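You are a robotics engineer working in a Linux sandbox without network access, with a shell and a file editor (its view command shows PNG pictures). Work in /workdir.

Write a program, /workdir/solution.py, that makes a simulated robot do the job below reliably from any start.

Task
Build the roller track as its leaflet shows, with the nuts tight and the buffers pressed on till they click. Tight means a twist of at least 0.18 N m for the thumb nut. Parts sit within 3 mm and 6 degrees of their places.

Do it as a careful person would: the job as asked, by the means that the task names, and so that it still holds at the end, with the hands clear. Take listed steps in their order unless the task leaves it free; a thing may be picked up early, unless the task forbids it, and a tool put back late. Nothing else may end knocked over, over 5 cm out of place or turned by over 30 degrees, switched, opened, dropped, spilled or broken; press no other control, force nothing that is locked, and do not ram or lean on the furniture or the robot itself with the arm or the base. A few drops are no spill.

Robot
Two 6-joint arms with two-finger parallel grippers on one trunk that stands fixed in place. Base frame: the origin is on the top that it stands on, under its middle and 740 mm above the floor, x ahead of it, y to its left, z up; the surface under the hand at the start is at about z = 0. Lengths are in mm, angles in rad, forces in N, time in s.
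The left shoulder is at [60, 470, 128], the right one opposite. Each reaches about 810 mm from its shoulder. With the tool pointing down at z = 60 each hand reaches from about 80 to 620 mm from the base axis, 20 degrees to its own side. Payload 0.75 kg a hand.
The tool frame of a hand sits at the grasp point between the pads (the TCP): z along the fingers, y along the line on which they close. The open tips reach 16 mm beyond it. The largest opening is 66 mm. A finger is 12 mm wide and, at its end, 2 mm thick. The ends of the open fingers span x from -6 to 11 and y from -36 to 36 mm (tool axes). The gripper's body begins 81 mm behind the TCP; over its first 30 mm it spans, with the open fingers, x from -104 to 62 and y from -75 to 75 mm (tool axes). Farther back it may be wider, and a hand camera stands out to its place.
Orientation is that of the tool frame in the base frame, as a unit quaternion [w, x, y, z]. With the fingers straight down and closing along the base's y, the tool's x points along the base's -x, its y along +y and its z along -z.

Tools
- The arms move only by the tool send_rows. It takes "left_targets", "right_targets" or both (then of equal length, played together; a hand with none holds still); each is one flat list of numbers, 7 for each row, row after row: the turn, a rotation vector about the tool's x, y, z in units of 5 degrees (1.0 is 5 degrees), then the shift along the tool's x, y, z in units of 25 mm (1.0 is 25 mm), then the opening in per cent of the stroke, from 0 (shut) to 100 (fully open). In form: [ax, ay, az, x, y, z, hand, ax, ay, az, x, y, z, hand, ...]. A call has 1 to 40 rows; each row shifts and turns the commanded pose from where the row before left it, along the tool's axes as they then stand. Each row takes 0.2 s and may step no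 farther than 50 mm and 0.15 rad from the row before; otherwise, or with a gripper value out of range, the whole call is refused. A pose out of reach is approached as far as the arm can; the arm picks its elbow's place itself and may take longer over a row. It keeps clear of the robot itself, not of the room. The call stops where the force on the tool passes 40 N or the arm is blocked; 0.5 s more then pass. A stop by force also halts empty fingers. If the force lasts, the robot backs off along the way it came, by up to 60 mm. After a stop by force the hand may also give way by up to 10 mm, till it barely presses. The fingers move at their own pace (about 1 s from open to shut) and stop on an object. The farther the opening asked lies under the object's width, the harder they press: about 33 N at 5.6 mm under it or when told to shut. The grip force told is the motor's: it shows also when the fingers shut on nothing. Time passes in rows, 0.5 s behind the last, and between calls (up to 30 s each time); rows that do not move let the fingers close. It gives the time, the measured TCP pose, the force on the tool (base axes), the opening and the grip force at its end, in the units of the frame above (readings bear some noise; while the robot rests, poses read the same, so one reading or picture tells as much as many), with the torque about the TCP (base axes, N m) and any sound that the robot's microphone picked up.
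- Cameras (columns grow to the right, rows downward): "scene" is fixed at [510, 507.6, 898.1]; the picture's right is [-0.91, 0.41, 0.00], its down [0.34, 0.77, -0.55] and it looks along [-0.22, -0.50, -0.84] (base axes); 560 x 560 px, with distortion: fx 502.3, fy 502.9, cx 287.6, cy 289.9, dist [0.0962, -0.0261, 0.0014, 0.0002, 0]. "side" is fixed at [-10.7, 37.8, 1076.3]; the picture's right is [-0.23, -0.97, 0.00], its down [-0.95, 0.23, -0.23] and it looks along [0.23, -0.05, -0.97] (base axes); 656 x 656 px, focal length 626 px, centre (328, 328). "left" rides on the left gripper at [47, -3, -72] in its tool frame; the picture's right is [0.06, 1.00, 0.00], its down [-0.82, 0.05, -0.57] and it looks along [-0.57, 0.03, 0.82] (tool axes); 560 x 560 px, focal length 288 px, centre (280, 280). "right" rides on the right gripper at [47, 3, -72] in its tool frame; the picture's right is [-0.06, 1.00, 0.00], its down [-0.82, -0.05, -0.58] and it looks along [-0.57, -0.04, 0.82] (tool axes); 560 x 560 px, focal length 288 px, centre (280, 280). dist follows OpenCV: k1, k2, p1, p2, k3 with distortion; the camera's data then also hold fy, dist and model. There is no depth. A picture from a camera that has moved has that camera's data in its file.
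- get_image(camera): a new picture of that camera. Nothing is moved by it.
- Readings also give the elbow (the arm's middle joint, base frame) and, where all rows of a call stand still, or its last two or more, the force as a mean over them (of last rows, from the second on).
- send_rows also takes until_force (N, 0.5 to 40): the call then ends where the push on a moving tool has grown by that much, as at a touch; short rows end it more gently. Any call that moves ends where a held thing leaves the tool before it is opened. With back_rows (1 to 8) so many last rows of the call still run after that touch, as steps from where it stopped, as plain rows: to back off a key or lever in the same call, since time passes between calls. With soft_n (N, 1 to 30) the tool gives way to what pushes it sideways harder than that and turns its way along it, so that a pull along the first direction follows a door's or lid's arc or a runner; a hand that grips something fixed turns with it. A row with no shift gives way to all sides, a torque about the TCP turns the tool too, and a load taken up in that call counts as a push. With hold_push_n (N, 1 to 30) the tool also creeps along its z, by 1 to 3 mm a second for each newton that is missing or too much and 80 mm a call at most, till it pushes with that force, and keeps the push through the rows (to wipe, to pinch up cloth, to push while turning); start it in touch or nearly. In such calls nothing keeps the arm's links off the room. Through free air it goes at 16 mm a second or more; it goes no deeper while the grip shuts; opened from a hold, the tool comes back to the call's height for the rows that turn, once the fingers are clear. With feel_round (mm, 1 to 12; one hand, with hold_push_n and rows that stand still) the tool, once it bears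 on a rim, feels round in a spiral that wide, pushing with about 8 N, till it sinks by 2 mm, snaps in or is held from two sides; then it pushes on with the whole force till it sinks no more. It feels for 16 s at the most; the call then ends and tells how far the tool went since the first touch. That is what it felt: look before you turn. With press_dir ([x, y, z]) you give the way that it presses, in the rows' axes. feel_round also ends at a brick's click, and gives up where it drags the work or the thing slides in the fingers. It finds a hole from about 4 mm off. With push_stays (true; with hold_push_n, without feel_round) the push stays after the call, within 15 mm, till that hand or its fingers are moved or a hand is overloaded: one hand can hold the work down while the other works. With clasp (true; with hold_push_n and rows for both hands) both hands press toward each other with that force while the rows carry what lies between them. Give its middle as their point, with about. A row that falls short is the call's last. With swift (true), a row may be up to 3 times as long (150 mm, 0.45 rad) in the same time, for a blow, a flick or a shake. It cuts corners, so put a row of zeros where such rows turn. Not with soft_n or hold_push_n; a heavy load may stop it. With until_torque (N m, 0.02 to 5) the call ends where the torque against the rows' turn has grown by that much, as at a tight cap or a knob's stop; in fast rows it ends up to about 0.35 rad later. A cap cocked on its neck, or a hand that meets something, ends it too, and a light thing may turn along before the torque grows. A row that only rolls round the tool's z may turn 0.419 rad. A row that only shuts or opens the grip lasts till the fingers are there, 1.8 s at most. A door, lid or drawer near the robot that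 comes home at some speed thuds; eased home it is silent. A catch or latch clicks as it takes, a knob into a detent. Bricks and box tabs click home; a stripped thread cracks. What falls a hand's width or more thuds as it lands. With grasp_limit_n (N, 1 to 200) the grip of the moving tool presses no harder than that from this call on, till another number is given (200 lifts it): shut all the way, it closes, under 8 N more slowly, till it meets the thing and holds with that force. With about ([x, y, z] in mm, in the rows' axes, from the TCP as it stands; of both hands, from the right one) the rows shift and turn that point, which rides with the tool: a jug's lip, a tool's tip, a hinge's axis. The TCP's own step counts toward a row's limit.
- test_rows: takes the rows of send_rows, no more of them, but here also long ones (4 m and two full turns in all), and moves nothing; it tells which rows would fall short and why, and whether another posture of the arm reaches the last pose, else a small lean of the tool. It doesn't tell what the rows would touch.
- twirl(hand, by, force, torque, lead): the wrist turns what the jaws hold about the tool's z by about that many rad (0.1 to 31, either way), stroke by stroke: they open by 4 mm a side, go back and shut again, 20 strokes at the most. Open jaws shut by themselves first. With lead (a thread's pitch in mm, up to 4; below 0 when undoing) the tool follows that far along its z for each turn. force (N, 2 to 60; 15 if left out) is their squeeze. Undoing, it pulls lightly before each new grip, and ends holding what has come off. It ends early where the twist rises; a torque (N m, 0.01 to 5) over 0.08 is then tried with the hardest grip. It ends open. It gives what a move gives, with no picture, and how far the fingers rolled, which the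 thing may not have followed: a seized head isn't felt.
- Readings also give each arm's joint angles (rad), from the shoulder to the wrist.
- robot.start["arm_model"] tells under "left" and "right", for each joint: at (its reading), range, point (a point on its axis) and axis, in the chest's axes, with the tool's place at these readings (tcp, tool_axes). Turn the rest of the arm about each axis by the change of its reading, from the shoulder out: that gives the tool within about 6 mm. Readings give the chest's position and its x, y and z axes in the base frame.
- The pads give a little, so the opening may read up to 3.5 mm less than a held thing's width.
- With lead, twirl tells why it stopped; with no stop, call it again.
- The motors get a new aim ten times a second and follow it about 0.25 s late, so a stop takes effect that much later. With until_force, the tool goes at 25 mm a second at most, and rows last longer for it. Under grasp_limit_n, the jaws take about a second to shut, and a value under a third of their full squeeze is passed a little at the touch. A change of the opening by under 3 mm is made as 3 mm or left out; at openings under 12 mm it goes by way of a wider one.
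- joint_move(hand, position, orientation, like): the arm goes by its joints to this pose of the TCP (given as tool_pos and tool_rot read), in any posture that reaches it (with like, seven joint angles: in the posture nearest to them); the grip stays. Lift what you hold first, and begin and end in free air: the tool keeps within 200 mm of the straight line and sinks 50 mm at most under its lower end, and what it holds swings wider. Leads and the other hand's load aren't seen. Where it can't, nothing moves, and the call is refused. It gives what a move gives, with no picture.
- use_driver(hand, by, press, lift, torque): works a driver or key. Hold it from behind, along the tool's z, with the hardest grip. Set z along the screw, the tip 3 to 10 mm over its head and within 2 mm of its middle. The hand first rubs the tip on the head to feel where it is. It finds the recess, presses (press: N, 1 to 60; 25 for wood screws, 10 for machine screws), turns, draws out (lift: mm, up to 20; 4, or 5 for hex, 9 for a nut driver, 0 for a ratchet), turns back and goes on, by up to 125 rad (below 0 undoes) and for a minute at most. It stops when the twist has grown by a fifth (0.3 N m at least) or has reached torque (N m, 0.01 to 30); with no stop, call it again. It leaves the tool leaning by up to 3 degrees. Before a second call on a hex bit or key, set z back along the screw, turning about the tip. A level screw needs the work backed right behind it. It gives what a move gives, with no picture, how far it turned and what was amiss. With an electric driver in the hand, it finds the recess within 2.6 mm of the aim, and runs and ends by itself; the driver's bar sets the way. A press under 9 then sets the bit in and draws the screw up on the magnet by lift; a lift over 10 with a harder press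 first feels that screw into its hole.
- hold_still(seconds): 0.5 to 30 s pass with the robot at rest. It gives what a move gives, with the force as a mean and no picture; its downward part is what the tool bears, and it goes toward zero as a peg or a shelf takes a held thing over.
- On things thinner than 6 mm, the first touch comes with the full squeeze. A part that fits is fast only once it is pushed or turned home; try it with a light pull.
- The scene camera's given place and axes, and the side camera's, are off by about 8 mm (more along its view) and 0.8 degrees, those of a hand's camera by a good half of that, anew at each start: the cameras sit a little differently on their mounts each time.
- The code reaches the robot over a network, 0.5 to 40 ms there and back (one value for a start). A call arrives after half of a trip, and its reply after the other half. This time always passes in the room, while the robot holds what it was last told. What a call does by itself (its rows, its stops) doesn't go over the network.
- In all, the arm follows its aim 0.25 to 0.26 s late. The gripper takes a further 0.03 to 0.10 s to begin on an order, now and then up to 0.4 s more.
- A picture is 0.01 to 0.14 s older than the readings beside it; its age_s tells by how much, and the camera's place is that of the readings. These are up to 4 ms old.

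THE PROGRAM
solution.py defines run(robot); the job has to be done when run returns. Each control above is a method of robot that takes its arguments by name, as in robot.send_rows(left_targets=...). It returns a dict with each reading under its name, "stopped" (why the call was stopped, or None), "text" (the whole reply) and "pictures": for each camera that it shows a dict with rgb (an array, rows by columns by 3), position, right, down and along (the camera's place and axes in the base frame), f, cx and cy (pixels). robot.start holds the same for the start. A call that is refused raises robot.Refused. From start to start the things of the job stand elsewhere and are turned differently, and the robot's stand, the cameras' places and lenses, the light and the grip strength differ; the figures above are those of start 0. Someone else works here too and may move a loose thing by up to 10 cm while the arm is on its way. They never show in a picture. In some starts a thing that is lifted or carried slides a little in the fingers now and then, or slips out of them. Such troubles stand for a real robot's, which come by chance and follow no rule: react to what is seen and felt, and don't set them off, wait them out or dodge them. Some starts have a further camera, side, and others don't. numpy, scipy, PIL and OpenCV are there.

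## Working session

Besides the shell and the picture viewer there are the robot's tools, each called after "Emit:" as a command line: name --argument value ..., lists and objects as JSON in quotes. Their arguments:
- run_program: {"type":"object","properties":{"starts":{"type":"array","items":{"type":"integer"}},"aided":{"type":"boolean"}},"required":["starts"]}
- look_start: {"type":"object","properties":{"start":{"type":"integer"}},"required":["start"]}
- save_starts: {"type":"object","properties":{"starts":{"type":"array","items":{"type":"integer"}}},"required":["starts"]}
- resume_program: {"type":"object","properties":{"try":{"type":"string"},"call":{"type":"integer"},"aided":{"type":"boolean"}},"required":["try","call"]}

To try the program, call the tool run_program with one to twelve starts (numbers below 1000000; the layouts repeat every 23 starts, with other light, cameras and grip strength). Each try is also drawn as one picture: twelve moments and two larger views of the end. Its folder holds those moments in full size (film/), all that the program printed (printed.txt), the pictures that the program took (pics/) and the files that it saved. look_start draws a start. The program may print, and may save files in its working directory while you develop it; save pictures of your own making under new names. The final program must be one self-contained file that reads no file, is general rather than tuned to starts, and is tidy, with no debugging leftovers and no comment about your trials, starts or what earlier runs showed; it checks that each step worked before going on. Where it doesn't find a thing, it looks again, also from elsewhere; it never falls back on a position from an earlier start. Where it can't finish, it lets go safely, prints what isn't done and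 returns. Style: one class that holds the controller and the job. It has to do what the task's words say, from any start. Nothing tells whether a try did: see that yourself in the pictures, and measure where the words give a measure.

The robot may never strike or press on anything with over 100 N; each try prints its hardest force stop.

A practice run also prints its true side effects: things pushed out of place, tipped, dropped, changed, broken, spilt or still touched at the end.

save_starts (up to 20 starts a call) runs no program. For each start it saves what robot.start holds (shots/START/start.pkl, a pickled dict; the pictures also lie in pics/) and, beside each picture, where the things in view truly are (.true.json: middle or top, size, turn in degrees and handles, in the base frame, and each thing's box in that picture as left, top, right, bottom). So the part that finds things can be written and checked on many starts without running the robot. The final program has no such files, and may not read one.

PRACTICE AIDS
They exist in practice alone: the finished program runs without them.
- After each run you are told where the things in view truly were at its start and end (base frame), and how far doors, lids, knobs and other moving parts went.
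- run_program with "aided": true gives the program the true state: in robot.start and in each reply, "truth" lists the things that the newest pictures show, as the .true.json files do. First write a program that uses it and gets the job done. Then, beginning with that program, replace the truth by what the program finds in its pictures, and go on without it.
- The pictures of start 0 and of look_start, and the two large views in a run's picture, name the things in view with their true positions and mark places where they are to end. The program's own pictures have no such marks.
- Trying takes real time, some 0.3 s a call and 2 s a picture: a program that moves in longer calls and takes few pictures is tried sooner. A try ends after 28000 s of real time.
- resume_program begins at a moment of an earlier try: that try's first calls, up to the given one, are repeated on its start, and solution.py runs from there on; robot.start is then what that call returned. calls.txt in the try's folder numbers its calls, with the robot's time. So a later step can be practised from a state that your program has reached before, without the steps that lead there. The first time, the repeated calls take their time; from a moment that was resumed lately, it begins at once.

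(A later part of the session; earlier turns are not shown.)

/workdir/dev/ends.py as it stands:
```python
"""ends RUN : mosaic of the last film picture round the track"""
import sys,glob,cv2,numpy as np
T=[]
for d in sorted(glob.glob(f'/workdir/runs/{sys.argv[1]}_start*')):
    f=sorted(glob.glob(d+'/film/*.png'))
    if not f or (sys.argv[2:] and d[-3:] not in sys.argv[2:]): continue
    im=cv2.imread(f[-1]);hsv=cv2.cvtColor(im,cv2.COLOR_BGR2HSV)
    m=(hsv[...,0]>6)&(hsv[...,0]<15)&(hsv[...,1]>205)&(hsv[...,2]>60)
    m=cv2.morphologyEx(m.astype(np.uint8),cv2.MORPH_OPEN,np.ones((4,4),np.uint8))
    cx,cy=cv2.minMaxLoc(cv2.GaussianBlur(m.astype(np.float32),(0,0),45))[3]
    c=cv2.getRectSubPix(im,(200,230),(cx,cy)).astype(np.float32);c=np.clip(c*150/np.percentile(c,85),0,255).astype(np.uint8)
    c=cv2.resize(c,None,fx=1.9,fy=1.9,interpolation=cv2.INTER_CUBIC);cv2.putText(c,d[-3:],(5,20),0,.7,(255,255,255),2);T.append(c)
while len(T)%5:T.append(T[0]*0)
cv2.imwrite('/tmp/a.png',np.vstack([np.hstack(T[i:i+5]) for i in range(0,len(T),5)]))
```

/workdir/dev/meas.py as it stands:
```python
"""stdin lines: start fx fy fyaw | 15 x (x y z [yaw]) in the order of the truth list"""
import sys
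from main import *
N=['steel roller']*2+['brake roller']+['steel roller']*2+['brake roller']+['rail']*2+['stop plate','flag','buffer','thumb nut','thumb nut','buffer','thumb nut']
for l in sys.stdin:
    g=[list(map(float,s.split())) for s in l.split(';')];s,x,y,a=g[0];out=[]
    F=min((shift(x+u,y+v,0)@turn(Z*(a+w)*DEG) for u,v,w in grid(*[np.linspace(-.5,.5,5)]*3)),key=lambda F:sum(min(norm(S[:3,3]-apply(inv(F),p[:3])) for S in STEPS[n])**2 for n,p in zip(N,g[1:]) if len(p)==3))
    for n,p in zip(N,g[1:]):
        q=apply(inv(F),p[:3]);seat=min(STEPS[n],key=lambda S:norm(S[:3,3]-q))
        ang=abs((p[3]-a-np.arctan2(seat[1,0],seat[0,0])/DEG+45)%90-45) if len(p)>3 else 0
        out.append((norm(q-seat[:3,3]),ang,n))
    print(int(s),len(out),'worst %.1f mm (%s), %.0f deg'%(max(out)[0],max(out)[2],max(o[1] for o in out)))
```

```bash
cd /workdir/dev; export OMP_NUM_THREADS=1; python ends.py 036; python meas.py <<'E'
223 261 -78 -94;259 -118 43 -94;268 20 43 -94;254 -164 43 -94;271 65 43 86;262 -73 43 -94;263 -26 43 -94;341 -55 59 86;185 -43 59 86;250 -232 55 176;331 -210 110 86;283 -211 52;334 -146 77;347 37 77;219 -207 52;191 48 77
224 269 -123 -89;268 -25 43 -89;269 -163 43 -89;269 -72 43 -89;267 20 43 91;269 -118 43 -89;269 -210 43 91;190 -96 59 91;346 -93 59 91;271 -277 55 1;349 -249 110 91;302 -254 52;348 -185 77;192 -187 77;238 -255 52;190 -3 77
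225 182 -53 -97;194 44 43 -97;177 -93 43 -97;188 -1 43 -97;201 89 43 83;183 -47 43 -97;171 -138 43 83;263 -34 59 83;108 -15 59 -97;164 -206 55 173;245 -189 110 -97;198 -187 52;252 -125 77;119 77 77;134 -179 52;274 58 77
41217 189 -99 -83;192 -140 43 -83;177 -2 43 -83;198 -185 43 -83;173 43 43 97;188 -94 43 -83;183 -48 43 -83;107 -80 59 97;263 -61 59 -83;207 -252 55 -173;281 -216 110 -83;172 -233 52;273 -153 77;97 12 77;236 -226 52;119 -171 77
90533 207 -32 114;266 -162 43 114;209 -37 43 114;229 -79 43 114;190 5 43 -66;248 -121 43 114;172 47 43 -66;147 -89 59 114;291 -26 59 -66;144 109 55 24;83 53 110 115;183 101 52;185 -173 77;328 -110 77;125 75 52;110 -5 77
137041 292 -76 -88;288 67 43 92;292 -71 43 -88;291 -25 43 -88;293 -117 43 -88;288 21 43 -88;294 -162 43 92;212 -50 59 92;368 -46 59 92;298 -231 55 -178;375 -201 110 92;329 -206 52;216 -143 77;209 41 77;265 -209 52;372 -137 77
268930 279 -33 -97;280 -28 43 -97;291 64 43 -97;268 -119 43 83;298 109 43 -97;275 -74 43 -97;285 18 43 -97;360 -14 59 -98;205 4 59 83;259 -186 55 173;341 -170 110 -97;294 -168 52;348 -106 77;193 -86 77;230 -160 52;217 96 77
404777 288 -20 -94;285 -60 43 -93;295 78 43 87;284 -106 43 86;298 123 43 87;288 -14 43 -93;292 31 43 -93;367 3 59 -93;212 14 59 -94;279 -174 55 176;359 -151 110 -93;312 -153 52;206 -78 77;373 96 77;248 -149 52;362 -88 77
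555012 297 -71 -91;297 -111 43 -91;298 27 43 -91;296 -157 43 89;299 73 43 -91;296 -65 43 -91;297 -19 43 89;376 -42 59 -91;220 -41 59 -91;296 -225 55 180;375 -199 110 89;327 -202 52;218 -133 77;220 51 77;263 -202 52;376 49 77
731466 246 -82 -88;247 -123 43 -88;243 16 43 -88;249 -168 43 92;243 61 43 92;245 -77 43 -88;245 -30 43 -88;167 -56 59 92;324 -50 59 -88;251 -236 55 -178;329 -207 110 -88;218 -214 52;170 -148 77;164 36 77;282 -212 52;326 -143 77
E
```

```text
223 15 worst 1.5 mm (steel roller), 0 deg
224 15 worst 1.5 mm (rail), 0 deg
225 15 worst 1.8 mm (steel roller), 0 deg
41217 15 worst 1.6 mm (steel roller), 0 deg
90533 15 worst 1.1 mm (steel roller), 1 deg
137041 15 worst 1.9 mm (steel roller), 0 deg
268930 15 worst 1.5 mm (steel roller), 1 deg
404777 15 worst 1.5 mm (steel roller), 1 deg
555012 15 worst 1.6 mm (stop plate), 1 deg
731466 15 worst 1.6 mm (steel roller), 0 deg
```

View /tmp/a.png

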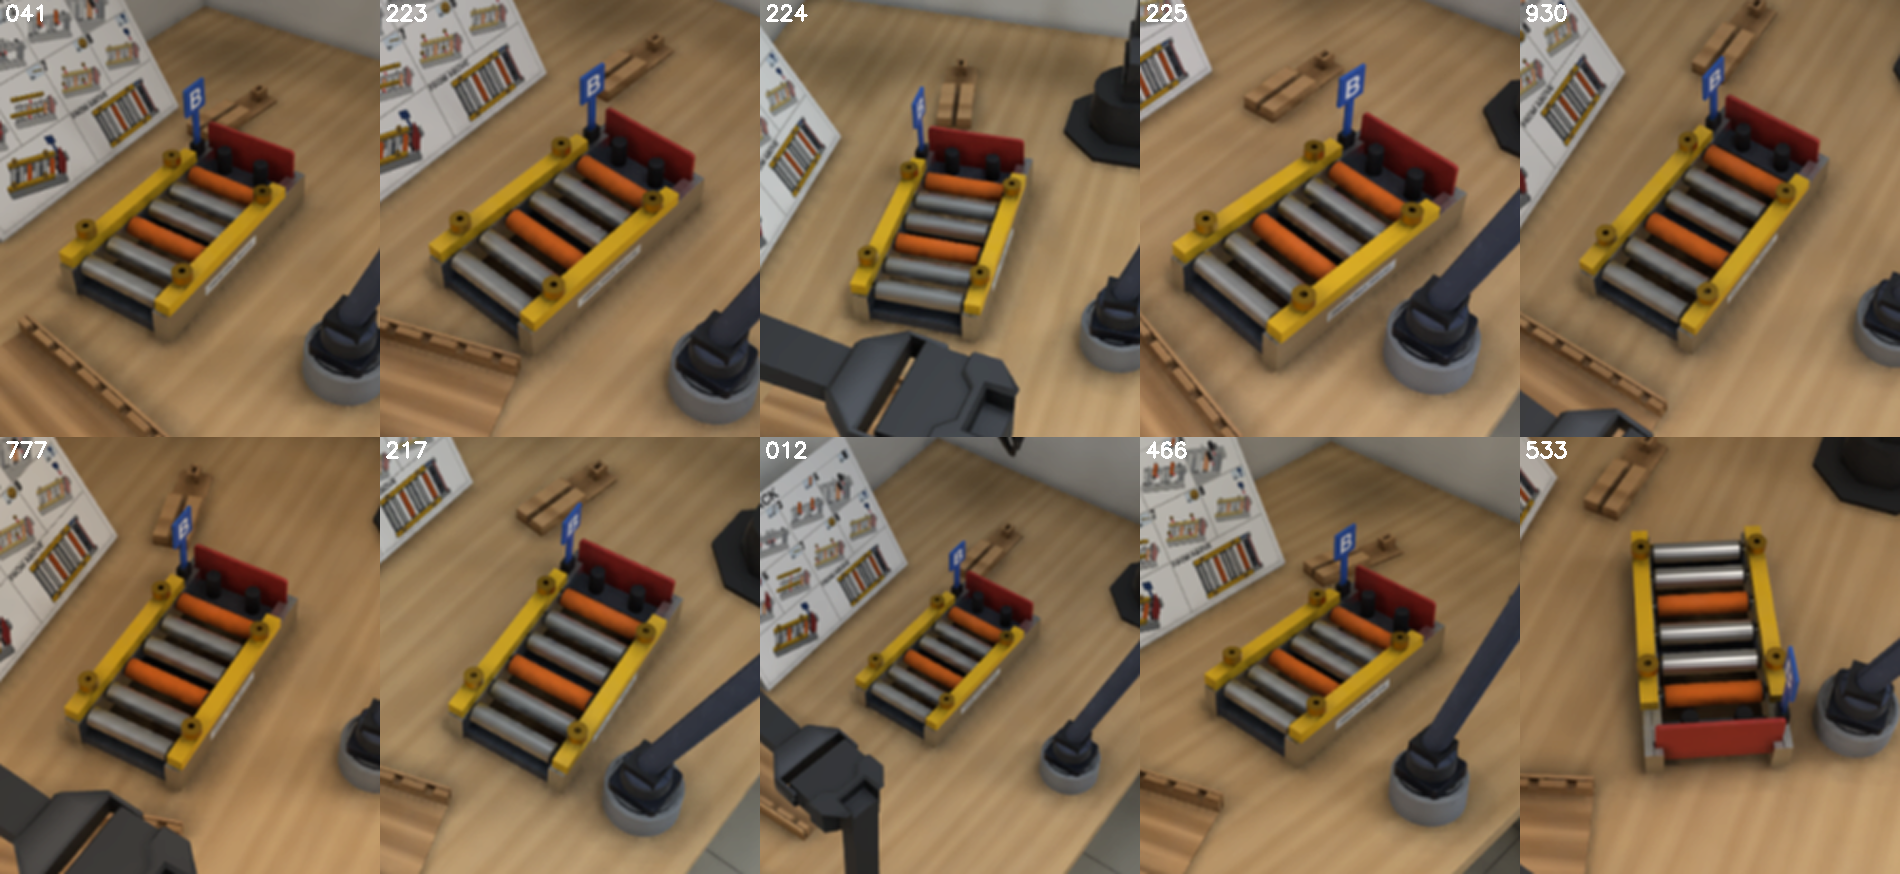

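```bash
cd /workdir && md5sum solution.py dev/final_v2.py dev/main.py && python3 -m py_compile solution.py && echo compiled && wc -l solution.py && grep -nE "^(class|def|import|from) " solution.py && echo '--- file access / truth / debug:' ; grep -nE "open\(|np\.load|imread|imwrite|pickle|truth|\.save\(|TODO|DEBUG|debug" solution.py; ls -la --time-style=full-iso solution.py; ls -dt --time-style=full-iso */ | head
```

```text
09c37d9ccb2ba9a29c332056a3cc64dc  solution.py
09c37d9ccb2ba9a29c332056a3cc64dc  dev/final_v2.py
09c37d9ccb2ba9a29c332056a3cc64dc  dev/main.py
compiled
1961 solution.py
7:import contextlib
8:import functools
9:import itertools
10:import operator
11:from types import SimpleNamespace as Record
13:import cv2
14:import numpy as np
15:from numpy.linalg import inv, norm
16:from scipy.spatial.distance import cdist
17:from scipy.spatial.transform import Rotation
26:def shift(*vector):
32:def turn(vector):
38:def twist(six):
43:def untwist(pose):
47:def apply(pose, points):
51:def adjoint(pose):
58:def spread(sigmas, axes):
64:def facing(pose):
69:def upright(pose):
74:def offset(one, other):
79:def between(start, end, share):
103:def chain(hand, joints):
115:def forward(hand, joints):
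119:def jacobian(hand, joints, point=(0, 0, 0)):
124:def inverse(hand, pose):
137:def joint_room(joints):
143:def gripper_balls(gap):
157:def finger_outline(gap):
168:def finger_hulls(gap):
177:def apart(balls, others):
182:def sweep(start, end):
187:def paced(hand, postures):
200:def solid(lines=(), rings=(), boxes=(), drums=(), fillet=None):
225:def joined(pieces):
235:def grown(shape, by):
240:def box_lines(low, high, counts):
249:def distance(shape, points, far=90.):
266:def hidden(shape, points, eye, grow):
294:def frame_shape():
326:def roller_shape():
332:def rail_shape():
338:def plate_shape():
345:def flag_shape():
350:def nut_shape():
356:def buffer_shape():
361:def grid(*ranges):
365:def spins(axis, count):
369:def roller_kind(colour, count):
461:def new_part(name, pose):
468:def carried(pose, balls):
472:def fits_hand(kind, grip):
478:def grips(name):
487:def breadth(part, grip):
495:def walls(right, ahead):
500:def make_view(picture, camera, gap, wood):
514:def coloured(view, colour):
518:def shading(view):
524:def develop(data, size):
534:def colours(rgb, wood):
552:def project(view, points):
556:def sample(image, pixels, border=cv2.BORDER_CONSTANT):
560:def lookup(mask, pixels):
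566:def in_sight(view, points, others):
575:def visible_edges(view, shape, pose, others):
609:def edge_offsets(view, edges, reach):
625:def refine(view, shape, guess, doubt, start, others=(), rounds=((5, 2.5), (3, 1.2), (2, 0.7))):
650:def locate(view, shape, guess, doubt, others=(), tries=600):
685:def relocate(view, shape, guess, doubt, others):
698:def worth(fit):
703:def colour_share(view, kind, pose, others):
710:def hole_evidence(view, pose, others):
727:def from_above(view, colour, heights):
741:def blobs(filled, size):
756:def tumbled_guesses(view, kind, known, tries=30000):
782:def frame_guesses(view, count=4):
804:class TrackBuilder:
1960:def run(robot):
--- file access / truth / debug:
-rw-r--r-- 1 agent agent 108695 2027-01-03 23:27:19.570863980 +0000 solution.py
__pycache__/
runs/
dev/
shots/
pics/
start0/
```

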